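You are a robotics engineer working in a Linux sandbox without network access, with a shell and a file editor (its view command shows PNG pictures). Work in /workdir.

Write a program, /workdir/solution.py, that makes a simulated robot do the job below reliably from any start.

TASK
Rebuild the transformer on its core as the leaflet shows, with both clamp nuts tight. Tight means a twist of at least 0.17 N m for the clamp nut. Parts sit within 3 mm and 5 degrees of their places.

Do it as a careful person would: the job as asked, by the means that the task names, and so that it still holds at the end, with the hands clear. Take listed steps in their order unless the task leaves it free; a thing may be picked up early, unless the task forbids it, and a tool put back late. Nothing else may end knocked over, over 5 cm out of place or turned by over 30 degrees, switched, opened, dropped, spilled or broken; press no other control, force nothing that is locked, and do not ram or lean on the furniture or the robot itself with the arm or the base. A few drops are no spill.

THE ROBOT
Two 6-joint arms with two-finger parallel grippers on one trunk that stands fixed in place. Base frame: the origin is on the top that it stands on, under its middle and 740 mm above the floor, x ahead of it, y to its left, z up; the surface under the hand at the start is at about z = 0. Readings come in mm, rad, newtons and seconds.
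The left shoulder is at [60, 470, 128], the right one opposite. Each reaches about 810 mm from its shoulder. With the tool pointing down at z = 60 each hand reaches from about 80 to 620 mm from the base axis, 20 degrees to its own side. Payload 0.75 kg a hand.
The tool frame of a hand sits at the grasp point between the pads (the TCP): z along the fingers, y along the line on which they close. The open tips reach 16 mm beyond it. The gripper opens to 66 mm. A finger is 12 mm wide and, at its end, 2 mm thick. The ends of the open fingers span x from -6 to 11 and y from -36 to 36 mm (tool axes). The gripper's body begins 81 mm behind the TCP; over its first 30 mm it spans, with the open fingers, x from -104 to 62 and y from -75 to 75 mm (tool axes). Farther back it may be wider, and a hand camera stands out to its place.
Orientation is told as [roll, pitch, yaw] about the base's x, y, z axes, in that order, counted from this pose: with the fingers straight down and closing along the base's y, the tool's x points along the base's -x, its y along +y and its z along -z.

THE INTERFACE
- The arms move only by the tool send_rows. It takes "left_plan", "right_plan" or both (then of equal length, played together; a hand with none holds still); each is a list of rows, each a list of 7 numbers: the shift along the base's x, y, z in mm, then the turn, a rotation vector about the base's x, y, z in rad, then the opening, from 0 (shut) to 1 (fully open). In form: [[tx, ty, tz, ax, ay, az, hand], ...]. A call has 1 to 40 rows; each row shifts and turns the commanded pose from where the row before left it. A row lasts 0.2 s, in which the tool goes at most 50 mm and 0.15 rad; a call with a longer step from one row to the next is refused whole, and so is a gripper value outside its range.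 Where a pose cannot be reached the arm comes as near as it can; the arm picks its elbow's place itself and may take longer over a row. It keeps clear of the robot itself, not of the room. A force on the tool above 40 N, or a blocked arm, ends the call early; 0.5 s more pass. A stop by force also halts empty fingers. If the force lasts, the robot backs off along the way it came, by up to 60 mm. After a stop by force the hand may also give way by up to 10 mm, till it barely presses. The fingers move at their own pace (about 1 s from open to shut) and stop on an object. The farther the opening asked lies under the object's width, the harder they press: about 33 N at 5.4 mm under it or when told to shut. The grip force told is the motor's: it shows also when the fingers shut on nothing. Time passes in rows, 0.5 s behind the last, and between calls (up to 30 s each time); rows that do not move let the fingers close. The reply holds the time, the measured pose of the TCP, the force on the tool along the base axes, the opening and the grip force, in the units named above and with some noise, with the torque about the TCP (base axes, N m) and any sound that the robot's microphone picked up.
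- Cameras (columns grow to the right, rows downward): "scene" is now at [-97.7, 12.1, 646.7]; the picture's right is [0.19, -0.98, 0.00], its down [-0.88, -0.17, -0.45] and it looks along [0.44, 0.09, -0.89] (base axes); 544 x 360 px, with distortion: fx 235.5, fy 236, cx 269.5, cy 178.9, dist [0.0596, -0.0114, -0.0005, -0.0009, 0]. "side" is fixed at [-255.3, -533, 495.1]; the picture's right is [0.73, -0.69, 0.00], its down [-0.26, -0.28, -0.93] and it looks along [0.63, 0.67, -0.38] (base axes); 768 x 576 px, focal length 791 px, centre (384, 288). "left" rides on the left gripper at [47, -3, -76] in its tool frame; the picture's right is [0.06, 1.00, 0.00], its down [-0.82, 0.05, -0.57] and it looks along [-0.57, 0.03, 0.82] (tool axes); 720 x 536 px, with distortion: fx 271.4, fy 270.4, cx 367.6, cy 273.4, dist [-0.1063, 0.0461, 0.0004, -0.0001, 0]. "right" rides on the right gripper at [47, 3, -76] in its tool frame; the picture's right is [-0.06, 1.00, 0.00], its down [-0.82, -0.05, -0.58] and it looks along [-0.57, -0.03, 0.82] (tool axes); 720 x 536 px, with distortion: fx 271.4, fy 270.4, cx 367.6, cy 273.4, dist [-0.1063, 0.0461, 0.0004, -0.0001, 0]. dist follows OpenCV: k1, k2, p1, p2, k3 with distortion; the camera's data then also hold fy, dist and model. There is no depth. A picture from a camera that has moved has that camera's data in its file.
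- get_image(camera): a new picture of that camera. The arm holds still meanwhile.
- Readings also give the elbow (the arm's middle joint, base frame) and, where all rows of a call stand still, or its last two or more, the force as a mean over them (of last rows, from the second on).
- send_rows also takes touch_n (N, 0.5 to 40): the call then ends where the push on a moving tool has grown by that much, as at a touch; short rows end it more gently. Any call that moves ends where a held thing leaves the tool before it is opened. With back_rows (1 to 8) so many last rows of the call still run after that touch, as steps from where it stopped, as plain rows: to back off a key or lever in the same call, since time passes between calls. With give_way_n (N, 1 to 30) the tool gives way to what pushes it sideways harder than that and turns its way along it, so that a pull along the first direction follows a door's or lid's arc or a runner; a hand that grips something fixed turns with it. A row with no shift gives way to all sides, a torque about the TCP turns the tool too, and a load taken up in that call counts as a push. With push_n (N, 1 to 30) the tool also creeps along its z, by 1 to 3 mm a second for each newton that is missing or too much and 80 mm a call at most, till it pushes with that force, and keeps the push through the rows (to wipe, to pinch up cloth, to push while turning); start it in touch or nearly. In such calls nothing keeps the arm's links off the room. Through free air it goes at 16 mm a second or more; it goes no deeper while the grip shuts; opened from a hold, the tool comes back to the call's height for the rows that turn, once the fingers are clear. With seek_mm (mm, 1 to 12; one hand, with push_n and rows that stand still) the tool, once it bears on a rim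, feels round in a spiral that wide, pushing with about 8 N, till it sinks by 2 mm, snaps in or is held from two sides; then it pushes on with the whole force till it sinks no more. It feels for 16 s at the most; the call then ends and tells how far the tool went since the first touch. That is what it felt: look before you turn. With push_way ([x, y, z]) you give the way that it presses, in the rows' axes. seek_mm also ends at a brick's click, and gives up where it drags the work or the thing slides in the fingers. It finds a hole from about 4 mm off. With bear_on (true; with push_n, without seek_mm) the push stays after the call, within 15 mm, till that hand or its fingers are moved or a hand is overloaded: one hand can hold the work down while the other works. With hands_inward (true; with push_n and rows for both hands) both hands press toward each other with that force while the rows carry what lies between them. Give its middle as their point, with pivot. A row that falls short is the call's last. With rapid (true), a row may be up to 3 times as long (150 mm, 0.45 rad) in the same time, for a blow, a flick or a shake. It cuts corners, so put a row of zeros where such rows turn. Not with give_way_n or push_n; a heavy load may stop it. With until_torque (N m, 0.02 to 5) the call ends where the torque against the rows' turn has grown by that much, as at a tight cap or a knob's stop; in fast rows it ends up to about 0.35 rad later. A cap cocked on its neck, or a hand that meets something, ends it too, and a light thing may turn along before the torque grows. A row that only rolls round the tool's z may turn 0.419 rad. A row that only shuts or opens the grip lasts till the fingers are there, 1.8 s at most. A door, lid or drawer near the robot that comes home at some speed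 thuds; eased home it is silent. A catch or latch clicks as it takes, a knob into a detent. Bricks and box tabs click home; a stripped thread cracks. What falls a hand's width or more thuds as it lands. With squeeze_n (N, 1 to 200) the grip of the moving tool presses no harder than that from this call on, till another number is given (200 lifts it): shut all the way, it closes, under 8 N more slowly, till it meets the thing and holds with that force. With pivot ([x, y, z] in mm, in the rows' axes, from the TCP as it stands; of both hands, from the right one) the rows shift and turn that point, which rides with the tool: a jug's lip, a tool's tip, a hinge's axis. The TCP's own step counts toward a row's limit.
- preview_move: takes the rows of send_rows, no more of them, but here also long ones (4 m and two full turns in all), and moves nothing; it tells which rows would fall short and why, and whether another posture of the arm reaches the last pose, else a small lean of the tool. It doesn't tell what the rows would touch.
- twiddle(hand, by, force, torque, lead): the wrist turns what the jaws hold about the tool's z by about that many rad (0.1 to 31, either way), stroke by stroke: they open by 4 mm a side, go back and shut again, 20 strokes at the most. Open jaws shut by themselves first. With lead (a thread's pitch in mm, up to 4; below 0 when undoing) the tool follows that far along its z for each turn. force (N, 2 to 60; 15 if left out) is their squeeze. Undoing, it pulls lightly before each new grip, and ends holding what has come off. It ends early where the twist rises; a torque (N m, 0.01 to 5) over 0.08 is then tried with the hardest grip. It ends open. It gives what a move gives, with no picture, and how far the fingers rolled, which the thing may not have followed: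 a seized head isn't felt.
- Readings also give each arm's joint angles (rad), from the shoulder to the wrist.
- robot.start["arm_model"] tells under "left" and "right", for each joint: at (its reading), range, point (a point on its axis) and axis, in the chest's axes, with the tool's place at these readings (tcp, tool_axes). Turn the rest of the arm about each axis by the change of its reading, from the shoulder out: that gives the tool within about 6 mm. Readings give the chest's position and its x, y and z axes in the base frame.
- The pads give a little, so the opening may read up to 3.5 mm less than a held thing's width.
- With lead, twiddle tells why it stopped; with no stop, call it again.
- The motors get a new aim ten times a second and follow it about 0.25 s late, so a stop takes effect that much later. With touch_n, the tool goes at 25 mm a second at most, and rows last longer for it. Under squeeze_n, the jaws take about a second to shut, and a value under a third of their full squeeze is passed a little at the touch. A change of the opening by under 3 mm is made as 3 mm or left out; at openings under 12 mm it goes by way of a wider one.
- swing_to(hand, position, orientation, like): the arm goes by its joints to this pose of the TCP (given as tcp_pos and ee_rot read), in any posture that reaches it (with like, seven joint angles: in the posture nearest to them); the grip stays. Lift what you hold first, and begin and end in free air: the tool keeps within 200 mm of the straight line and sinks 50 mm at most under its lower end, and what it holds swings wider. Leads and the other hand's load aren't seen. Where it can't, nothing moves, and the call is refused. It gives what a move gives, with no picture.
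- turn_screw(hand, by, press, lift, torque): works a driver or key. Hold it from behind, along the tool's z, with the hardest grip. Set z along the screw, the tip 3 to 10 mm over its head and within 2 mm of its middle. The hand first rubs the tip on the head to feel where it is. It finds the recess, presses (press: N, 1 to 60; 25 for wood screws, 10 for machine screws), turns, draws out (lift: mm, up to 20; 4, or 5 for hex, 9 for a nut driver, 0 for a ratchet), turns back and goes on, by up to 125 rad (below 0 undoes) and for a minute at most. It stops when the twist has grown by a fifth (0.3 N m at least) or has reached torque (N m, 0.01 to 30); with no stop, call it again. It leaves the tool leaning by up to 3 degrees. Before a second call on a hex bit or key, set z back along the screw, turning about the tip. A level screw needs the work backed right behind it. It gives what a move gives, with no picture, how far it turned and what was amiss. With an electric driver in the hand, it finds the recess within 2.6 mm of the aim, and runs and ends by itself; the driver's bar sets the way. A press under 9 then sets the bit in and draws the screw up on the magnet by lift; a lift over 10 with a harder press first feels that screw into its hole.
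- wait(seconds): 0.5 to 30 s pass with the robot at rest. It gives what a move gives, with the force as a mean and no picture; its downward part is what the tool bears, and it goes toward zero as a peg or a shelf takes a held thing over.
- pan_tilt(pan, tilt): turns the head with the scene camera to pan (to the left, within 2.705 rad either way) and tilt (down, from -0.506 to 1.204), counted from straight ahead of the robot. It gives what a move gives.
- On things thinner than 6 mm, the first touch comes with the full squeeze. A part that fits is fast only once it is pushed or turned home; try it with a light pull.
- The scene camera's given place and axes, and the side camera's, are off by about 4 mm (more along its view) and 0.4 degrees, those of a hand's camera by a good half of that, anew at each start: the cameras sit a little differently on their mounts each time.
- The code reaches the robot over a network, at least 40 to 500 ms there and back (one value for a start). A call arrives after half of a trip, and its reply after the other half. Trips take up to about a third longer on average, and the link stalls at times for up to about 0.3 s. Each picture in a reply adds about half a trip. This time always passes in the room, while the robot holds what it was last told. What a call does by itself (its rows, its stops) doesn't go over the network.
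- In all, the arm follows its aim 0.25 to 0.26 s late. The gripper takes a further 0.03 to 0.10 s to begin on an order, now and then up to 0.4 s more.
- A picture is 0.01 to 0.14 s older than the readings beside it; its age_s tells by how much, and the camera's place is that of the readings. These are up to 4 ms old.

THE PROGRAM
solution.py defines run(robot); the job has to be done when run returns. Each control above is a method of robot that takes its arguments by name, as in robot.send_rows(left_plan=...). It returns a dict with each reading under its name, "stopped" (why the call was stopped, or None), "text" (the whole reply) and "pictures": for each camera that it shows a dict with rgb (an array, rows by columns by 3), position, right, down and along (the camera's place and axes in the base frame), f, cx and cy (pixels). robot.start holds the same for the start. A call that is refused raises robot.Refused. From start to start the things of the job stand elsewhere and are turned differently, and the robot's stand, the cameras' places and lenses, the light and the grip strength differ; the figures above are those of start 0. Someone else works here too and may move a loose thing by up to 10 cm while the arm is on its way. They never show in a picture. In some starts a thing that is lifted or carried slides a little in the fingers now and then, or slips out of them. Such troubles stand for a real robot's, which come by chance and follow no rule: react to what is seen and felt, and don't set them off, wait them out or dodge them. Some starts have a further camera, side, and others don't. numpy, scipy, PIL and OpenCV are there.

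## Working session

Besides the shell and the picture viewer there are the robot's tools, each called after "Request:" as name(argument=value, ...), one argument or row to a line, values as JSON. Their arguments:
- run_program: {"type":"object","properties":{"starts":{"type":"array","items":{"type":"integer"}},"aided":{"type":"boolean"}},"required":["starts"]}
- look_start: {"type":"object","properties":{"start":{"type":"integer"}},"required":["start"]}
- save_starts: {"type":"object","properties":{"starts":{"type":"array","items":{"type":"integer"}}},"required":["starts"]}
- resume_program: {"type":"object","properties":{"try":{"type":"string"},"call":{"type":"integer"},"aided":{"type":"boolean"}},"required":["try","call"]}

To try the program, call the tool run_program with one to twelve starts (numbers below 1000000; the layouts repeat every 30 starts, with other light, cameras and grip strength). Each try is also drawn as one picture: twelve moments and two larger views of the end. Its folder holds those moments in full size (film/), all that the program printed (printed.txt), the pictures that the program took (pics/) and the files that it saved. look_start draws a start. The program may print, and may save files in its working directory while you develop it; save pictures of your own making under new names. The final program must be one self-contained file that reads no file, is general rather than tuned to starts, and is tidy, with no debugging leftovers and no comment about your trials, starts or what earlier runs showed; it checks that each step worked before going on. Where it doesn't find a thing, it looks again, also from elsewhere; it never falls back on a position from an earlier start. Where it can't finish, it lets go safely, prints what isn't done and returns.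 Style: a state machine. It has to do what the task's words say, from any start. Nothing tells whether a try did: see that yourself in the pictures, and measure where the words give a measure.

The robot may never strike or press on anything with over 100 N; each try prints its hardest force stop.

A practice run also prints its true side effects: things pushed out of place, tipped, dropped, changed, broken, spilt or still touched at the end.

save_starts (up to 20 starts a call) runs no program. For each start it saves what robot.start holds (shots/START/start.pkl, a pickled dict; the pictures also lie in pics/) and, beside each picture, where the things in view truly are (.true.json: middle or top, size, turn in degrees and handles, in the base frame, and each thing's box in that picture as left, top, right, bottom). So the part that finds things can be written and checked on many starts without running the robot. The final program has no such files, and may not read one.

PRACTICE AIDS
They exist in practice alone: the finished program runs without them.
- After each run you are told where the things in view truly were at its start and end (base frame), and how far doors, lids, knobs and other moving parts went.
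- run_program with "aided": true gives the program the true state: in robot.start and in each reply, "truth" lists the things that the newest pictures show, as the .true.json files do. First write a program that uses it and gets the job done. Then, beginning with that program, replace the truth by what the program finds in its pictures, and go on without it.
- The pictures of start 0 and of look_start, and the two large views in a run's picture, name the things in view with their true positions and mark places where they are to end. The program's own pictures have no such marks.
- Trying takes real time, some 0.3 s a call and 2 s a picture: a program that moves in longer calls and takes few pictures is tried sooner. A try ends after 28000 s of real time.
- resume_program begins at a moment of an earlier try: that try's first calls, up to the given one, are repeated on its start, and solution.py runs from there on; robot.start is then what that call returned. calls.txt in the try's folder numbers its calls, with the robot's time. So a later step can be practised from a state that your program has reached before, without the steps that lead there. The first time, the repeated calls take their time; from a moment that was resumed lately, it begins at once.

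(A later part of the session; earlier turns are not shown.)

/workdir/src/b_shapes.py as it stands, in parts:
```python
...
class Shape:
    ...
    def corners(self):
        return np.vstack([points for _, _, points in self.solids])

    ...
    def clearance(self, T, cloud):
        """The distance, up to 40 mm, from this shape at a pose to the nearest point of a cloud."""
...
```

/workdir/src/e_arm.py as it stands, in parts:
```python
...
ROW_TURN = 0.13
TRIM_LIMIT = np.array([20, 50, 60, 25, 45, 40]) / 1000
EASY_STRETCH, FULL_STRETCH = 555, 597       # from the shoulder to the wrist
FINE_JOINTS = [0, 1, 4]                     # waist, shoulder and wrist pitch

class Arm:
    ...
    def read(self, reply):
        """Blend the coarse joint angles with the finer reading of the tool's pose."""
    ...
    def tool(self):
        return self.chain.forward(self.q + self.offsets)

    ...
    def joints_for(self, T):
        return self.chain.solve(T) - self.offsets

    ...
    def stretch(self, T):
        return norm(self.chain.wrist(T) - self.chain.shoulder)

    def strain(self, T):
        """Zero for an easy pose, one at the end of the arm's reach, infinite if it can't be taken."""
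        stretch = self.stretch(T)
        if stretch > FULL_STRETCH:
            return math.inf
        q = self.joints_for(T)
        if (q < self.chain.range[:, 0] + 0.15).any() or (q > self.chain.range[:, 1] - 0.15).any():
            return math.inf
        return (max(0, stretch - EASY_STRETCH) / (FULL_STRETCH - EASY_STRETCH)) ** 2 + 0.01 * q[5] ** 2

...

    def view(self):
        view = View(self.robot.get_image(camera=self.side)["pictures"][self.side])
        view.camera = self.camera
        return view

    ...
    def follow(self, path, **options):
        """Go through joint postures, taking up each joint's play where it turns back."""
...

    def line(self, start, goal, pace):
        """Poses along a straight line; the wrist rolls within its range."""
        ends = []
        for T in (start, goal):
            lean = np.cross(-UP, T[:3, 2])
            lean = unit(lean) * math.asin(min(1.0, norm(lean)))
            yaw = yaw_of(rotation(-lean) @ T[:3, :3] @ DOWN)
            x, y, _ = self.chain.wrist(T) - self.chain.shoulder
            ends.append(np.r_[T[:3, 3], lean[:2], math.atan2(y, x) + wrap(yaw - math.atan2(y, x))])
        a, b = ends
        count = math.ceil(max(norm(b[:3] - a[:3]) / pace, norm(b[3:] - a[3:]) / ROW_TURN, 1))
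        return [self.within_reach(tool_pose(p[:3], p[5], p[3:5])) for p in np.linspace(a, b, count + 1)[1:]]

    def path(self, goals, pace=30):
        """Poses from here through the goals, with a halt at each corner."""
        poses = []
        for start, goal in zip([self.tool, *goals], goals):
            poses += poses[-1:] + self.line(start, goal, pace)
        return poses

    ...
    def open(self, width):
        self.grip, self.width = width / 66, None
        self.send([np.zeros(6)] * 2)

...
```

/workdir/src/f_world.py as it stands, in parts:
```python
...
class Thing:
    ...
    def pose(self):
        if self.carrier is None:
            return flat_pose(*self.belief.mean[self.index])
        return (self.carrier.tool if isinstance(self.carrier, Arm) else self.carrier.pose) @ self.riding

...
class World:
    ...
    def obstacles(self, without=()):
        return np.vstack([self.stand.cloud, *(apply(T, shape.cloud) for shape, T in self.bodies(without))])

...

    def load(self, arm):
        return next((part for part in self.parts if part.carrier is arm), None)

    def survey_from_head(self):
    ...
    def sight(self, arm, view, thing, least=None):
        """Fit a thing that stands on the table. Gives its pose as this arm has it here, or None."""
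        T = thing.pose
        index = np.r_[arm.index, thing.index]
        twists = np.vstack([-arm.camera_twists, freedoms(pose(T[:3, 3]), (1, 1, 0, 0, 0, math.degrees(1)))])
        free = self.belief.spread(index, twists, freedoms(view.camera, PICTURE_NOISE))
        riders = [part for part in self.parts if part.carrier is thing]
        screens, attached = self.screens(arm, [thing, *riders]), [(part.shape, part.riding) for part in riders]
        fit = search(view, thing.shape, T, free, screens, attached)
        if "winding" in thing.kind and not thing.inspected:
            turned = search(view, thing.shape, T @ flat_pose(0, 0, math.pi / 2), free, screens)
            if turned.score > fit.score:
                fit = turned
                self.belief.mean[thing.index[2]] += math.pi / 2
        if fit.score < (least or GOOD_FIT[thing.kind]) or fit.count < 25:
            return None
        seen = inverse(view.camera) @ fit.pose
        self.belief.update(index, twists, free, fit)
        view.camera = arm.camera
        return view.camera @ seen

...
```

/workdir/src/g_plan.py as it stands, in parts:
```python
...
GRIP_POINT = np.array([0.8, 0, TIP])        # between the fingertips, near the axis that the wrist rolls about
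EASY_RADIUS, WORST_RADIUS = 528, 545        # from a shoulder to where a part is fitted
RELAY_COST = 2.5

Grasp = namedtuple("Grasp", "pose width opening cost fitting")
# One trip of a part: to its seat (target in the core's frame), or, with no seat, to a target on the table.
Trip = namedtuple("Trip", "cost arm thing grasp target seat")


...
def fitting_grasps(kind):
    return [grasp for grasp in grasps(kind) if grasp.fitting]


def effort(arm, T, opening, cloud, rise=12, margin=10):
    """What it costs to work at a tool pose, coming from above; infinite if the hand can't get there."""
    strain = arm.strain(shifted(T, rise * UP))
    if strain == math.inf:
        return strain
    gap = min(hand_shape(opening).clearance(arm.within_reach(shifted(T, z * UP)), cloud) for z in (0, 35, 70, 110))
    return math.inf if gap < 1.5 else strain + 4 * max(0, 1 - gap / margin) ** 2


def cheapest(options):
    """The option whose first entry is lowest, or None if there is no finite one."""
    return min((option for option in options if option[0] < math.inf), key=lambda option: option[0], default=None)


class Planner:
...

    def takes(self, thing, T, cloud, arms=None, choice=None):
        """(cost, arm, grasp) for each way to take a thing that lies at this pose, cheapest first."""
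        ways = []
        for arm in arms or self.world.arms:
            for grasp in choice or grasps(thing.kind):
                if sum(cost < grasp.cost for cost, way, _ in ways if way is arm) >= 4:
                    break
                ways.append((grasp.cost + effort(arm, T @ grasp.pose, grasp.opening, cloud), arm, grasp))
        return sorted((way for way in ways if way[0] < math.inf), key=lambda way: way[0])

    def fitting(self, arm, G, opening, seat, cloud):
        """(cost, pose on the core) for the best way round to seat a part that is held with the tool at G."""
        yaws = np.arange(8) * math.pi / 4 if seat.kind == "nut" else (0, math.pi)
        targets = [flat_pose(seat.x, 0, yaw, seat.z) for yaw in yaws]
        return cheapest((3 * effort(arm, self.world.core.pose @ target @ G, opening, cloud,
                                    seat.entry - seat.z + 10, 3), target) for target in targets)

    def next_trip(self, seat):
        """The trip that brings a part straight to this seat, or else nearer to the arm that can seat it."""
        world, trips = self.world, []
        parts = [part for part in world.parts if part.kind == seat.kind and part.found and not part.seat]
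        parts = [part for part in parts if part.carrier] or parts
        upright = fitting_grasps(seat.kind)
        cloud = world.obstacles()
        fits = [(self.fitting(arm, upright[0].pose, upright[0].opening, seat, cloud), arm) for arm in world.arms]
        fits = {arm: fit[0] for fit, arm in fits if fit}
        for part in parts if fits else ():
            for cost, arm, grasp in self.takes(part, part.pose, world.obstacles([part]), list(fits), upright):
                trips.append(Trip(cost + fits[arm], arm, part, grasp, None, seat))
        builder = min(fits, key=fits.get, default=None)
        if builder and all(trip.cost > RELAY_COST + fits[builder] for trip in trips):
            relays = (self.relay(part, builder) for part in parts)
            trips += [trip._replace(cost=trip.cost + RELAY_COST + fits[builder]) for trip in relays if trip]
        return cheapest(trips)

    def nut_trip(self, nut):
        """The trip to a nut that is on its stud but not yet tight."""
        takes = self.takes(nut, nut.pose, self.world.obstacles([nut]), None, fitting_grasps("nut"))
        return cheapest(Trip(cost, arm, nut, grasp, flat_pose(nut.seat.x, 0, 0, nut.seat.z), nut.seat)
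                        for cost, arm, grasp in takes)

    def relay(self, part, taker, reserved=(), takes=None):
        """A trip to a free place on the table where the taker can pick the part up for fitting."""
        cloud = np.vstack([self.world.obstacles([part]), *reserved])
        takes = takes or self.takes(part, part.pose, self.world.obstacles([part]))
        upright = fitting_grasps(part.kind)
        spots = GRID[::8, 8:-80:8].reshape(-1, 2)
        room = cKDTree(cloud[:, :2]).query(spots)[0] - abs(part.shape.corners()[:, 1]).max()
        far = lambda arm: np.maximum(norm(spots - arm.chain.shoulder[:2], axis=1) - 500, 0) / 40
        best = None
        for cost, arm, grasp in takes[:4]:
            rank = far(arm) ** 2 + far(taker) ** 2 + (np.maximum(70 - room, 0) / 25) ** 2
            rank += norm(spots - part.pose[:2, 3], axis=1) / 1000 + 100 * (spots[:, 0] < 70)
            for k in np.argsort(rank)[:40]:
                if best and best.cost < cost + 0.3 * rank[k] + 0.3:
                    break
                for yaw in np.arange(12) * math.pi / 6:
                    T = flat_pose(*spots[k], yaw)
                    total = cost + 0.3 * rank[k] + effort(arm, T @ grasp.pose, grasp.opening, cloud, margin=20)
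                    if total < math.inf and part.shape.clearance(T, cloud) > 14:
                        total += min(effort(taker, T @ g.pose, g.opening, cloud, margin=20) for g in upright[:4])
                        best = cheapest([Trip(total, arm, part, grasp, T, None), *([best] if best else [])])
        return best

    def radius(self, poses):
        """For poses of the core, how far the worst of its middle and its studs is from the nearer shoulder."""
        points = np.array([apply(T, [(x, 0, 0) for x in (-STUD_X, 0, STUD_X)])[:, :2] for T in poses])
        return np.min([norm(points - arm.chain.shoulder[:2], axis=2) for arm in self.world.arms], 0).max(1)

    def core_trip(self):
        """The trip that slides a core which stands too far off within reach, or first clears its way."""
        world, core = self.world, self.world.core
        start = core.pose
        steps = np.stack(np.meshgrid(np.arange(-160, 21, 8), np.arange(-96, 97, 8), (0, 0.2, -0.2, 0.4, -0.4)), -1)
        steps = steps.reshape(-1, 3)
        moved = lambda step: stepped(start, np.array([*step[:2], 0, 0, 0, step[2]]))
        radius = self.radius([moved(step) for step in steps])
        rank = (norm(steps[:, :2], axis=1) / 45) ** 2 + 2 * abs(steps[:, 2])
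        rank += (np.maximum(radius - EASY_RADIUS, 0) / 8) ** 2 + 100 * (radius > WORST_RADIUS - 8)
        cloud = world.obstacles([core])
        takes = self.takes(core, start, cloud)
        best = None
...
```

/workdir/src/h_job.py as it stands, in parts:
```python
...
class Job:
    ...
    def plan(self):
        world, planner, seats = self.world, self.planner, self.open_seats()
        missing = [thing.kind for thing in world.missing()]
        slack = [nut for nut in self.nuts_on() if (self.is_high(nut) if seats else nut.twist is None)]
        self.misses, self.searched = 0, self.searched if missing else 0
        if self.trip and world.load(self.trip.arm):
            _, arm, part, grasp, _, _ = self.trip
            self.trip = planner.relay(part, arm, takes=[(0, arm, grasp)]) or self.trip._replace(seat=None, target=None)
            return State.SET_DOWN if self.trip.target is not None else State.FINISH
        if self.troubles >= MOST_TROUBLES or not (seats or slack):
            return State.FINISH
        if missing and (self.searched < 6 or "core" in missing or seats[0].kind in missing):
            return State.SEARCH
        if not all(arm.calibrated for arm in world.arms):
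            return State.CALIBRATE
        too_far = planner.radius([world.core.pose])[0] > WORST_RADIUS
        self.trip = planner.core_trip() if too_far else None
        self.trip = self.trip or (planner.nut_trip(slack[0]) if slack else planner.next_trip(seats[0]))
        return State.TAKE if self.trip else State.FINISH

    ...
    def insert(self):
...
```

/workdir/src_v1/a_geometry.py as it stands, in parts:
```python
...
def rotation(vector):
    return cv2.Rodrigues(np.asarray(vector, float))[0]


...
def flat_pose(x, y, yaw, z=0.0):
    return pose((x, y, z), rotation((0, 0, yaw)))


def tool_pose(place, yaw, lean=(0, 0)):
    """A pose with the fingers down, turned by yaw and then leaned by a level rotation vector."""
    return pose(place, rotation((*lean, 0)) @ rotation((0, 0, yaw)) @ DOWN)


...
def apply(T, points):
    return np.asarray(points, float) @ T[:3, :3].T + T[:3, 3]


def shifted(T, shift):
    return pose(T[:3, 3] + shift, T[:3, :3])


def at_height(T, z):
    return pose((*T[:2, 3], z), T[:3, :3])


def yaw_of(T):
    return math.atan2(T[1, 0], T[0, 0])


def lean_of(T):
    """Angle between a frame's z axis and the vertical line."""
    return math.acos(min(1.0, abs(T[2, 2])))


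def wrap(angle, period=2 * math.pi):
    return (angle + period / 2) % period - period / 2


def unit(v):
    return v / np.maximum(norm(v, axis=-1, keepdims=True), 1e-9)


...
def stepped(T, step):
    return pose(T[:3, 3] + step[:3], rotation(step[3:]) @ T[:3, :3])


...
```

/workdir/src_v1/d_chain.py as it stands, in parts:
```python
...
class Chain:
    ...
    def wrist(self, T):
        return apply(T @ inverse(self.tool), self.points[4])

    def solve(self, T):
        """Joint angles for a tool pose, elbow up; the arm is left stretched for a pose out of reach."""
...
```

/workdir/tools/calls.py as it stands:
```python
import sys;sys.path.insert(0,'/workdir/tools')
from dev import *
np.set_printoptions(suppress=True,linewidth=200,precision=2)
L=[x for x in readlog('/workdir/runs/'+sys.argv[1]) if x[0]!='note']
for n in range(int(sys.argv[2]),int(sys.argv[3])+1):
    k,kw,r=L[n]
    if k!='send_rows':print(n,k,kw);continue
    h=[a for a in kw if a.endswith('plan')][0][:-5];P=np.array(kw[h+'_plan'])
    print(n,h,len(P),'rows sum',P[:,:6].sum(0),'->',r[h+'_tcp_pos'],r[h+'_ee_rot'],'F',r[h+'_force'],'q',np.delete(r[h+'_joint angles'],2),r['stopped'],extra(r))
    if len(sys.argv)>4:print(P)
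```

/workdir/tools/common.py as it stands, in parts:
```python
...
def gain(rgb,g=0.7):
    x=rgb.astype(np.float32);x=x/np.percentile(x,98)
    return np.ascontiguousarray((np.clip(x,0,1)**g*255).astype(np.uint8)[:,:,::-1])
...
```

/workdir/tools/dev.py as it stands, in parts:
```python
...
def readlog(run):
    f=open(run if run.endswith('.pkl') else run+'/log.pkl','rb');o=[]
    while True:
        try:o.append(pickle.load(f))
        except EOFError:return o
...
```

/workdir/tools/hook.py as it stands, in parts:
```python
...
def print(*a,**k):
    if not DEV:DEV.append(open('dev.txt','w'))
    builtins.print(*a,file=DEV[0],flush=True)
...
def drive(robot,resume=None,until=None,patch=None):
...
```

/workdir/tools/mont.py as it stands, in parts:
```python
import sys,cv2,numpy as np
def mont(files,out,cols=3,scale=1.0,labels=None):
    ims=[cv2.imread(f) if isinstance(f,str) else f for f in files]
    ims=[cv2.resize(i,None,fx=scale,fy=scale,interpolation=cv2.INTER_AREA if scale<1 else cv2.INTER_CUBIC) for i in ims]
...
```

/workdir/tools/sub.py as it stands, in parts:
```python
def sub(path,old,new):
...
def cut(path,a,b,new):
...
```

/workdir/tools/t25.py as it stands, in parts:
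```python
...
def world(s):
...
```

```bash
cd /workdir && cat > solution.py <<'E'
import sys; sys.path.insert(0,'/workdir/tools')
from hook import *
import builtins
def run(robot):
    job=drive(robot,'029_start3/ck176_SET_DOWN',until=lambda j:True)
    l,r=job.world.arms
    T=r.tool
    for P in r.path([at_height(T,180)],8):
        o=''
        try:r.follow([r.joints_for(P)])
        except Trouble:o='STOP'
        builtins.print(o,r.tool[:3,3].round(),r.q.round(2),'s %.0f'%r.stretch(r.tool),r.reply['right_force'],r.reply['right_wrist_torque'],((r.chain.solve(r.aim)-r.q)*1000).round())
        if o:break
    cv2.imwrite('head.png',gain(robot.get_image(camera='scene')['pictures']['scene']['rgb']))
E
```

```text
(no output)
```

Request:
resume_program(
  try="029_start3",
  call=176,
)

```text
start 3: the program ran to its end; ended at 266 s after 6 calls; force stops 1, the hardest at 40 N; side effects: tf yoke is still touched; tf yoke does not stay where it was left; picture: runs/032_start3/film.png
truly, at the start (base frame, mm): transformer core middle [301.0, 23.0, 53.0], turned -178.0 degrees; bare winding middle [376.0, 168.0, 10.0], turned -32.0 degrees; taped winding middle [389.0, -149.0, 10.0], turned -169.0 degrees; iron yoke middle [530.0, 16.0, 8.0], turned 82.0 degrees; clamp bar middle [444.0, 21.0, 5.0], turned -94.0 degrees; small iron shunt middle [259.0, -252.0, 5.0], turned 104.0 degrees; small iron shunt middle [483.0, -103.0, 5.0], turned 54.0 degrees; clamp nut middle [227.0, 102.0, 7.0], turned -104.0 degrees; clamp nut middle [152.0, 16.0, 7.0], turned -13.0 degrees; leaflet middle [676.0, 102.0, 133.0], turned -88.0 degrees
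truly, at the end (base frame, mm): transformer core middle [301.0, 23.0, 53.0], turned -178.0 degrees; bare winding middle [302.0, 23.0, 33.0], turned 2.0 degrees; taped winding middle [301.0, 23.0, 61.0], turned -178.0 degrees; iron yoke middle [527.0, 14.0, 27.0], turned 82.0 degrees; clamp bar middle [444.0, 21.0, 5.0], turned -94.0 degrees; small iron shunt middle [326.0, 24.0, 47.0], turned 2.0 degrees; clamp nut middle [227.0, 102.0, 7.0], turned -104.0 degrees; clamp nut middle [152.0, 16.0, 7.0], turned -13.0 degrees; leaflet middle [676.0, 102.0, 133.0], turned -88.0 degrees
c176 Not done: the yoke isn't fitted; the clamp bar isn't fitted; the nut isn't fitted; the nut isn't fitted
real 1 s
 [526.   9.  20.] [ 0.64  1.    0.74  0.58  1.   -0.99] s 585 [3.2, 4.1, -6.2] [0.26, -0.17, -0.14] [  3. -51. -20.  -7.  11.  20.]
 [526.   9.  24.] [ 0.64  1.    0.73  0.58  1.02 -0.98] s 586 [13.7, 9.5, -9.3] [0.1, 0.01, -0.04] [  3. -64. -26.  -4.   9.  16.]
 [526.   9.  31.] [ 0.64  1.    0.7   0.57  1.05 -0.98] s 587 [18.4, 13.6, -11.1] [-0.11, -0.01, 0.05] [  3. -83. -22.  -3.   3.  18.]
 [526.   9.  33.] [ 0.64  1.    0.7   0.57  1.05 -0.96] s 588 [23.9, 18.3, -16.6] [0.13, -0.14, -0.11] [   4. -106.  -27.   -2.    6.   17.]
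STOP [526.   9.  39.] [ 0.64  1.    0.68  0.56  1.07 -0.95] s 589 [3.7, 2.5, -1.4] [0.05, 0.1, -0.02] [ -0. -19. -18.   0.  -0.  -0.]
```

```bash
cd /workdir && cat > tools/t53.py <<'E'
import sys;sys.path.insert(0,'/workdir/tools')
from lib import *
import re
np.set_printoptions(suppress=True,linewidth=200,precision=2)
rows=[]
for f in glob.glob('runs/02[79]_*/ck*_CARRY.pkl')+glob.glob('runs/02[79]_*/ck*_SET_DOWN.pkl')+glob.glob('runs/02[79]_*/ck*_ALIGN.pkl'):
    job,n=pickle.load(open(f,'rb'));t=job.trip;a=t.arm
    if t.thing.kind in('nut','shunt'):continue
    w=norm((a.chain.wrist(a.tool)-a.chain.shoulder)[:2]);r=norm((a.tool[:3,3]-a.chain.shoulder)[:2])
    rows.append((round(w+0.54*r),round(w),round(r),t.thing.kind,f[5:],(a.trim*1000).round()[1:3],round(a.push,1)))
for r in sorted(rows,key=lambda r:-r[0])[:32]:print(*r)
print(norm(a.chain.wrist(a.tool)-a.tool[:3,3]))
E
python tools/t53.py
```

```text
944 582 671 yoke 029_start3/ck176_SET_DOWN.pkl [-11.  12.] 5.1
902 586 586 clamp bar 027_start2/ck298_CARRY.pkl [  8. -33.] 3.3
894 570 601 clamp bar 029_start8/ck283_SET_DOWN.pkl [-2. -3.] 4.7
893 566 605 clamp bar 027_start1/ck255_SET_DOWN.pkl [  3. -14.] 4.1
889 577 578 clamp bar 029_start9/ck303_CARRY.pkl [  5. -26.] 0.6
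873 566 568 taped winding 029_start7/ck191_CARRY.pkl [ 13. -37.] 1.1
861 559 559 clamp bar 029_start11/ck206_CARRY.pkl [-11.   3.] 0.0
857 556 557 bare winding 029_start28/ck47_CARRY.pkl [ -0. -12.] 0.5
855 555 556 yoke 029_start9/ck266_CARRY.pkl [ -1. -16.] -0.5
847 550 550 taped winding 029_start3/ck153_ALIGN.pkl [  5. -22.] 1.9
821 533 533 yoke 029_start12/ck297_CARRY.pkl [-7. -4.] 5.5
820 532 533 clamp bar 027_start5/ck275_CARRY.pkl [-2. -9.] 4.6
819 532 531 taped winding 027_start5/ck214_ALIGN.pkl [ -6. -16.] -2.6
818 532 531 bare winding 027_start2/ck34_ALIGN.pkl [ 15. -38.] 1.9
817 531 530 bare winding 027_start5/ck48_ALIGN.pkl [  0. -16.] 1.0
816 530 529 bare winding 027_start0/ck46_ALIGN.pkl [  0. -15.] 1.1
816 531 529 taped winding 029_start8/ck205_ALIGN.pkl [-12.   2.] 1.0
816 530 529 yoke 027_start2/ck267_ALIGN.pkl [  2. -20.] -0.6
816 530 529 clamp bar 027_start2/ck301_ALIGN.pkl [  4. -14.] 2.2
815 530 529 taped winding 027_start0/ck210_ALIGN.pkl [-7. -7.] 2.0
815 529 528 clamp bar 029_start8/ck311_ALIGN.pkl [ -1. -14.] 1.0
815 530 528 clamp bar 027_start5/ck278_ALIGN.pkl [ -4. -10.] -2.2
813 528 528 clamp bar 029_start18/ck287_CARRY.pkl [ 10. -27.] 0.1
813 528 528 yoke 027_start5/ck242_ALIGN.pkl [ -9. -16.] -2.8
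812 528 527 yoke 029_start8/ck252_ALIGN.pkl [ -1. -21.] 0.0
810 526 526 bare winding 029_start8/ck36_ALIGN.pkl [ -7. -11.] 0.4
809 526 524 taped winding 027_start2/ck210_ALIGN.pkl [-1. -3.] 2.4
807 524 523 taped winding 029_start10/ck210_CARRY.pkl [-1. -4.] 2.7
807 525 524 taped winding 029_start11/ck147_ALIGN.pkl [-1. -1.] 1.6
804 522 522 clamp bar 029_start4/ck256_CARRY.pkl [-5. -2.] 1.1
802 521 521 taped winding 029_start18/ck213_ALIGN.pkl [-4. -3.] 1.1
801 521 519 clamp bar 029_start18/ck290_ALIGN.pkl [ -0. -13.] 0.6
199.73464897207998
```

```bash
cd /workdir && python tools/calls.py 029_start12 123 124 v | cut -c1-330; awk '/== CARRY call 123/,/== ALIGN/' runs/029_start12/dev.txt | cut -c1-170; python - <<'E'
import sys;sys.path.insert(0,'/workdir/tools')
from lib import *
L=readlog('runs/029_start12')
for n in (118,121,124,125,127,128,129):
    print(n,[(t['name'][-6:],t['centre'],t['yaw'],t['tilt']) for t in L[n][2].get('truth',[]) if 'shunt' in t['name']])
E
```

```text
123 left 2 rows sum [0. 0. 0. 0. 0. 0.] -> [127.7, 25.3, 19.8] [0.056, 0.002, -0.459] F [1.2, -11.8, 0.1] q [ 1.43  0.5   1.57 -0.03  1.12  0.99] None []
[[0. 0. 0. 0. 0. 0. 0.]
 [0. 0. 0. 0. 0. 0. 0.]]
124 left 14 rows sum [242.39  65.17 114.43   0.05   0.06  -1.28] -> [283.7, 67.0, 114.7] [0.026, 0.056, -1.285] F [-1.3, 2.5, -0.3] q [ 1.08  0.42  1.36 -0.04  1.41 -0.2 ] stopped in row 10 (left hand): the held thing left the tool; the commanded pose is now the measured one ['stopped in row 10 (left hand): the held thing left t
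[[ 0.47 -1.97 25.79 -0.01 -0.    0.    0.  ]
 [ 0.03  1.01 22.57  0.   -0.    0.    0.  ]
 [ 0.    0.    0.    0.    0.    0.    0.  ]
 [25.59  6.96  7.41  0.01  0.   -0.13  0.  ]
 [24.19  6.74  7.51  0.01  0.   -0.13  0.  ]
 [24.14  6.72  7.61  0.01  0.   -0.13  0.  ]
 [24.08  6.7   7.7   0.01  0.   -0.13  0.  ]
 [23.93  6.9  -2.77  0.03  0.01 -0.13  0.  ]
 [24.05  6.47  7.67  0.    0.01 -0.13  0.  ]
 [24.02  6.45  7.7   0.    0.01 -0.13  0.  ]
 [24.    6.42  7.73  0.    0.01 -0.13  0.  ]
 [23.96  6.4   7.75  0.    0.01 -0.13  0.  ]
 [23.93  6.37  7.77  0.    0.01 -0.13  0.  ]
 [ 0.    0.    0.    0.    0.    0.    0.  ]]
== CARRY call 123 330s t=211 
!! CARRY: the part slipped out of the fingers
== RECOVER call 124 333s t=214 
    move [282  60 190] err [ 0.4 -1.5 -0.  -0.3 -0.1 -0.1] F [-1  0 -5] 
== SURVEY call 127 335s t=219 
    move [280 451 230] err [ 1.4 -2.2  1.2  0.   0.3  0.2] F [ 6 -2  2] 
== PLAN call 129 346s t=222 
== TAKE call 129 346s t=222 ('left', 'shunt', array([222.,  58.]), 'lean 0', 'seat', '0.0')
    move [222  58  77] err [ 4.1  4.2  0.6  0.2 -0.3 -0.3] F [-3  9 -1] 
    v050 c131 shunt s0.55 n87 chi1 [ 1.7 -0.5  0.1 -0.  -0.   2.6]
    move [224  57  37] err [ 0.3  1.3 -1.3  0.3  0.2  0.3] F [ 1 -2  4] 
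    v051 c133 shunt s0.60 n91 chi0 [-0.1 -0.1  0.2 -0.  -0.   0.1]
    move [224  57  31] err [-0.4  0.4  0.4 -0.1 -0.   0.2] F [0 0 3] 
    move [224  57  23] err [ 0.  -0.5 -0.1 -0.2 -0.   0.1] F [ 1 -1  4] 
    nudge True 2 calls [ 0.21 -0.91  0.97] [-0.4 -0.1  0.1]
    closed 38.8 33.0
== CARRY call 138 363s t=240 
    move [370  79 140] err [ 1.7 -3.4 -1.3 -0.4  0.4 -0.5] F [-7  9 -2] 
    v052 c140 core s0.72 n363 chi1 [ 0.  -0.9 -0.2 -0.  -0.   0. ]
    v053 c140 shunt s0.74 n65 chi1 [-0.  -0.2  1.7 -0.7  0.2  0.2]
    part vs seat [ 3.7  2.6 81.5 -0.2  0.2  0.7]
    move [370  78 103] err [-2.1  1.1 -1.9  0.1  0.1 -0.1] F [ 2 -2  4] 
== ALIGN call 141 373s t=245 
118 [(' shunt', [468.0, -219.0, 5.0], 104.0, 0), (' shunt', [120.0, 19.0, 5.0], 150.0, 0)]
121 [(' shunt', [468.0, -219.0, 5.0], 104.0, 0), (' shunt', [120.0, 19.0, 5.0], 150.0, 0)]
124 [(' shunt', [468.0, -219.0, 5.0], 104.0, 0), (' shunt', [218.0, 60.0, 5.0], 127.0, 0)]
125 [(' shunt', [468.0, -219.0, 5.0], 104.0, 0), (' shunt', [218.0, 60.0, 5.0], 127.0, 0)]
127 [(' shunt', [468.0, -219.0, 5.0], 104.0, 0), (' shunt', [218.0, 60.0, 5.0], 127.0, 0)]
128 [(' shunt', [468.0, -219.0, 5.0], 104.0, 0), (' shunt', [218.0, 60.0, 5.0], 127.0, 0)]
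129 [(' shunt', [468.0, -219.0, 5.0], 104.0, 0), (' shunt', [218.0, 60.0, 5.0], 127.0, 0)]
```

```bash
cd /workdir && cp -r src src_v2 && cat tools/sub.py && python - <<'E'
import sys;sys.path.insert(0,'tools')
from sub import *
A='src/e_arm.py'
sub(A,'''EASY_STRETCH, FULL_STRETCH = 555, 597       # from the shoulder to the wrist
''','''LEAST_STRETCH, EASY_STRETCH, FULL_STRETCH = 200, 555, 597       # from the shoulder to the wrist
EASY_MOMENT, MOST_MOMENT = 10.8, 11.4       # N m that the shoulder has to lift
MOST_OVERHANG = 95                          # a wall may stand close beside the robot
''')
cut(A,'    def strain(self, T):','    def view(self):','''    def overhang(self, T):
        """How far the back of the upper arm swings out sideways beyond the shoulder."""
        if norm((self.chain.wrist(T) - self.chain.shoulder)[:2]) > 330:
            return 0.0
        waist, shoulder = self.chain.solve(T)[:2]
        return (25 - 300 * math.sin(shoulder)) * math.sin(waist) + 20 * math.cos(waist)

    def strain(self, T, weight=0.0):
        """Zero for an easy pose, about one at the end of the arm's reach or strength, infinite beyond."""
        wrist, tool = self.chain.wrist(T) - self.chain.shoulder, T[:3, 3] - self.chain.shoulder
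        stretch, moment = norm(wrist), (13.2 * norm(wrist[:2]) + (3.4 + weight) * norm(tool[:2])) / 1000
        if not LEAST_STRETCH < stretch < FULL_STRETCH or moment > MOST_MOMENT or self.overhang(T) > MOST_OVERHANG:
            return math.inf
        q = self.joints_for(T)
        if (q < self.chain.range[:, 0] + 0.15).any() or (q > self.chain.range[:, 1] - 0.15).any():
            return math.inf
        return ((max(0, stretch - EASY_STRETCH) / (FULL_STRETCH - EASY_STRETCH)) ** 2
                + (max(0, moment - EASY_MOMENT) / (MOST_MOMENT - EASY_MOMENT)) ** 2 + 0.01 * q[5] ** 2)

    def within_reach(self, T):
        """The pose, leaned about the TCP if the arm is too short for it or has no room behind it."""
        axis = unit(np.cross(T[:3, 3] - self.chain.shoulder, UP))
        while lean_of(T) < 1.2:
            outward = int(self.stretch(T) > FULL_STRETCH) - int(self.overhang(T) > MOST_OVERHANG)
            if not outward:
                break
            T = pose(T[:3, 3], rotation(0.01 * outward * axis) @ T[:3, :3])
        return T

''')
cut(A,'    def line(self, start, goal, pace):','    def path(self','''    def line(self, start, goal, pace):
        """Poses from one to another, swinging round the shoulder; the wrist rolls within its range."""
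        ends, centre = [], self.chain.shoulder * (1, 1, 0)
        for T in (start, goal):
            lean = np.cross(-UP, T[:3, 2])
            lean = unit(lean) * math.acos(np.clip(-T[2, 2], -1, 1))
            yaw = yaw_of(rotation(-lean) @ T[:3, :3] @ DOWN)
            x, y, z = T[:3, 3] - centre
            bearing = math.atan2(*(self.chain.wrist(T) - centre)[1::-1])
            ends.append(np.r_[math.hypot(x, y), z, math.atan2(y, x), lean[:2], bearing + wrap(yaw - bearing)])
        a, b = ends
        length = math.hypot(*(b - a)[:2], (b - a)[2] * max(a[0], b[0]))
        count = math.ceil(max(length / pace, norm(b[3:] - a[3:]) / ROW_TURN, 1))
        return [self.within_reach(tool_pose(centre + (r * math.cos(w), r * math.sin(w), z), yaw, lean))
                for r, z, w, *lean, yaw in np.linspace(a, b, count + 1)[1:]]

''')
P='src/g_plan.py'
sub(P,'''EASY_RADIUS, WORST_RADIUS = 528, 545        # from a shoulder to where a part is fitted
''','''WEIGHTS = {"bare winding": 3.0, "taped winding": 3.0, "yoke": 3.8, "clamp bar": 3.0}
NEAR_RADIUS, FAR_RADIUS = 290, 528          # the ring round a shoulder in which parts are fitted best
MOST_MISFIT = 17                            # how far outside that ring they still can be
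''')
sub(P,'''# One trip of a part: to its seat (target in the core's frame), or, with no seat, to a target on the table.
Trip = namedtuple("Trip", "cost arm thing grasp target seat")
''','''# One trip of a thing: to its seat (target in the core's frame), or, with no seat, to a target on the table.
Trip = namedtuple("Trip", "cost arm thing grasp target seat sliding", defaults=[None, False])
''')
sub(P,'''def effort(arm, T, opening, cloud, rise=12, margin=10):''','''def effort(arm, T, opening, cloud, weight, rise=12, margin=10):''')
sub(P,'strain = arm.strain(shifted(T, rise * UP))','strain = arm.strain(shifted(T, rise * UP), weight)')
sub(P,'''    def takes(self, thing, T, cloud, arms=None, choice=None):
        """(cost, arm, grasp) for each way to take a thing that lies at this pose, cheapest first."""
        ways = []
''','''    def takes(self, thing, arms=None, choice=None, lifting=True):
        """(cost, arm, grasp) for each way to take a thing where it lies, cheapest first."""
        ways, cloud, weight = [], self.world.obstacles([thing]), lifting * WEIGHTS.get(thing.kind, 0)
''')
sub(P,'''                ways.append((grasp.cost + effort(arm, T @ grasp.pose, grasp.opening, cloud), arm, grasp))
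''','''                cost = effort(arm, thing.pose @ grasp.pose, grasp.opening, cloud, weight)
                ways.append((grasp.cost + cost, arm, grasp))
''')
sub(P,'''opening, cloud,
                                    seat.entry - seat.z + 10, 3), target) for target in targets)''','''opening, cloud, WEIGHTS.get(seat.kind, 0),
                                    seat.entry - seat.z + 10, 3), target) for target in targets)''')
sub(P,'self.takes(part, part.pose, world.obstacles([part]), list(fits), upright)','self.takes(part, list(fits), upright)')
sub(P,'''            relays = (self.relay(part, builder) for part in parts)
''','''            relays = (self.relay(part, builder) or self.slide_trip(part) for part in parts)
''')
sub(P,'self.takes(nut, nut.pose, self.world.obstacles([nut]), None, fitting_grasps("nut"))','self.takes(nut, choice=fitting_grasps("nut"))')
s=open(P).read();s=s[:s.index('    def relay(self')]+'''    def relay(self, part, taker, reserved=(), takes=None):
        """A trip to a free place on the table where the taker can pick the part up for fitting."""
        cloud, weight = np.vstack([self.world.obstacles([part]), *reserved]), WEIGHTS.get(part.kind, 0)
        upright = fitting_grasps(part.kind)
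        spots = GRID[56:-56:8, 40:-80:8].reshape(-1, 2)
        room = cKDTree(cloud[:, :2]).query(spots)[0] - abs(part.shape.corners()[:, 1]).max()
        awkward = lambda arm: (np.maximum(abs(norm(spots - arm.chain.shoulder[:2], axis=1) - 420) - 80, 0) / 40) ** 2
        best = None
        for cost, arm, grasp in (takes or self.takes(part))[:4]:
            rank = awkward(arm) + awkward(taker) + (np.maximum(70 - room, 0) / 25) ** 2
            rank += norm(spots - part.pose[:2, 3], axis=1) / 1000
            for k in np.argsort(rank)[:40]:
                if best and best.cost < cost + 0.3 * rank[k] + 0.3:
                    break
                for yaw in np.arange(12) * math.pi / 6:
                    T = flat_pose(*spots[k], yaw)
                    total = cost + 0.3 * rank[k] + effort(arm, T @ grasp.pose, grasp.opening, cloud, weight, margin=20)
                    if total < math.inf and part.shape.clearance(T, cloud) > 14:
                        total += min(effort(taker, T @ g.pose, g.opening, cloud, weight, margin=20)
                                     for g in upright[:4])
                        best = cheapest([Trip(total, arm, part, grasp, T), *([best] if best else [])])
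        return best

    def misfit(self, thing, poses):
        """For poses of a thing, how far its middle, or the worst of the core's studs, is outside the arms' rings."""
        places = [(x, 0, 0) for x in ((-STUD_X, 0, STUD_X) if thing.kind == "core" else (0,))]
        points = np.array([apply(T, places)[:, :2] for T in poses])
        radii = np.array([norm(points - arm.chain.shoulder[:2], axis=2) for arm in self.world.arms])
        return np.maximum(radii - FAR_RADIUS, NEAR_RADIUS - radii).min(0).max(1)

    def slide_trip(self, thing):
        """The trip that drags a heavy thing to where the arms can work on it, or first clears its way."""
        world, start = self.world, thing.pose
        shifts = np.arange(-160, 161, 8)
        steps = np.stack(np.meshgrid(shifts, shifts, (0, 0.2, -0.2, 0.4, -0.4)), -1).reshape(-1, 3)
        moved = lambda step: stepped(start, np.array([*step[:2], 0, 0, 0, step[2]]))
        misfit = self.misfit(thing, [moved(step) for step in steps])
        rank = (norm(steps[:, :2], axis=1) / 45) ** 2 + 2 * abs(steps[:, 2]) + (np.maximum(misfit, 0) / 8) ** 2
        rank[(misfit > MOST_MISFIT / 2) | (norm(steps[:, :2], axis=1) < 10)] = math.inf
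        cloud, takes = world.obstacles([thing]), self.takes(thing, lifting=False)
        movable = [part for part in world.parts if part.found and not part.carrier and part is not thing]
        fixed = cKDTree(world.obstacles([thing, *movable, *world.riders(thing)]))
        best = None
        for k in np.argsort(rank)[:300]:
            if best and best[0] < rank[k]:
                break
            swept = np.vstack([apply(moved(steps[k] * share), thing.shape.cloud)
                               for share in np.linspace(0, 1.15, 7)[1:]])
            if fixed.query(swept, distance_upper_bound=10)[0].min() < 10:
                continue
            blocking = [part for part in movable if part.shape.clearance(part.pose, swept) < 8]
            for cost, arm, grasp in takes[:4]:
                cost += rank[k] + 4 * len(blocking) + max(
                    effort(arm, moved(steps[k] * share) @ grasp.pose, grasp.opening, cloud, 0) for share in (0.5, 1))
                trip = Trip(cost, arm, thing, grasp, moved(steps[k]), sliding=True)
                best = cheapest([(cost, trip, blocking, swept), *([best] if best else [])])
        if best is None:
            return None
        _, trip, blocking, swept = best
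        return self.relay(blocking[0], trip.arm, [swept]) if blocking else trip

'''
open(P,'w').write(s)
W='src/f_world.py'
sub(W,'''    def load(self, arm):
        return next((part for part in self.parts if part.carrier is arm), None)
''','''    def riders(self, carrier):
        return [part for part in self.parts if part.carrier is carrier]

    def load(self, arm):
        return next(iter(self.riders(arm)), None)
''')
sub(W,"riders = [part for part in self.parts if part.carrier is thing]","riders = self.riders(thing)")
J='src/h_job.py'
s=open(J).read()
s=s.replace('_, arm, part, grasp, _, _ = self.trip','arm, part, grasp = self.trip[1:4]')
import re
print(re.findall(r'.*= self\.trip\n',s))
E
```

```text
def sub(path,old,new):
    path='/workdir/'+path
    s=open(path).read(); assert s.count(old)==1,(path,old,s.count(old)); open(path,'w').write(s.replace(old,new))
def cut(path,a,b,new):
    path='/workdir/'+path
    s=open(path).read(); assert s.count(a)==1,(a,s.count(a)); i=s.index(a);j=s.index(b,i); open(path,'w').write(s[:i]+new+s[j:])
['        _, arm, thing, grasp, _, seat = self.trip\n', '        _, arm, core, grasp, target, _ = self.trip\n', '        _, arm, part, _, target, _ = self.trip\n', '        _, arm, part, grasp, _, seat = self.trip\n', '        _, arm, part, _, _, _ = self.trip\n', '        _, arm, part, _, _, seat = self.trip\n', '        _, arm, part, _, _, seat = self.trip\n', '        _, arm, part, _, _, seat = self.trip\n', '        _, arm, nut, _, _, seat = self.trip\n', '        _, arm, nut, _, _, seat = self.trip\n']
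```

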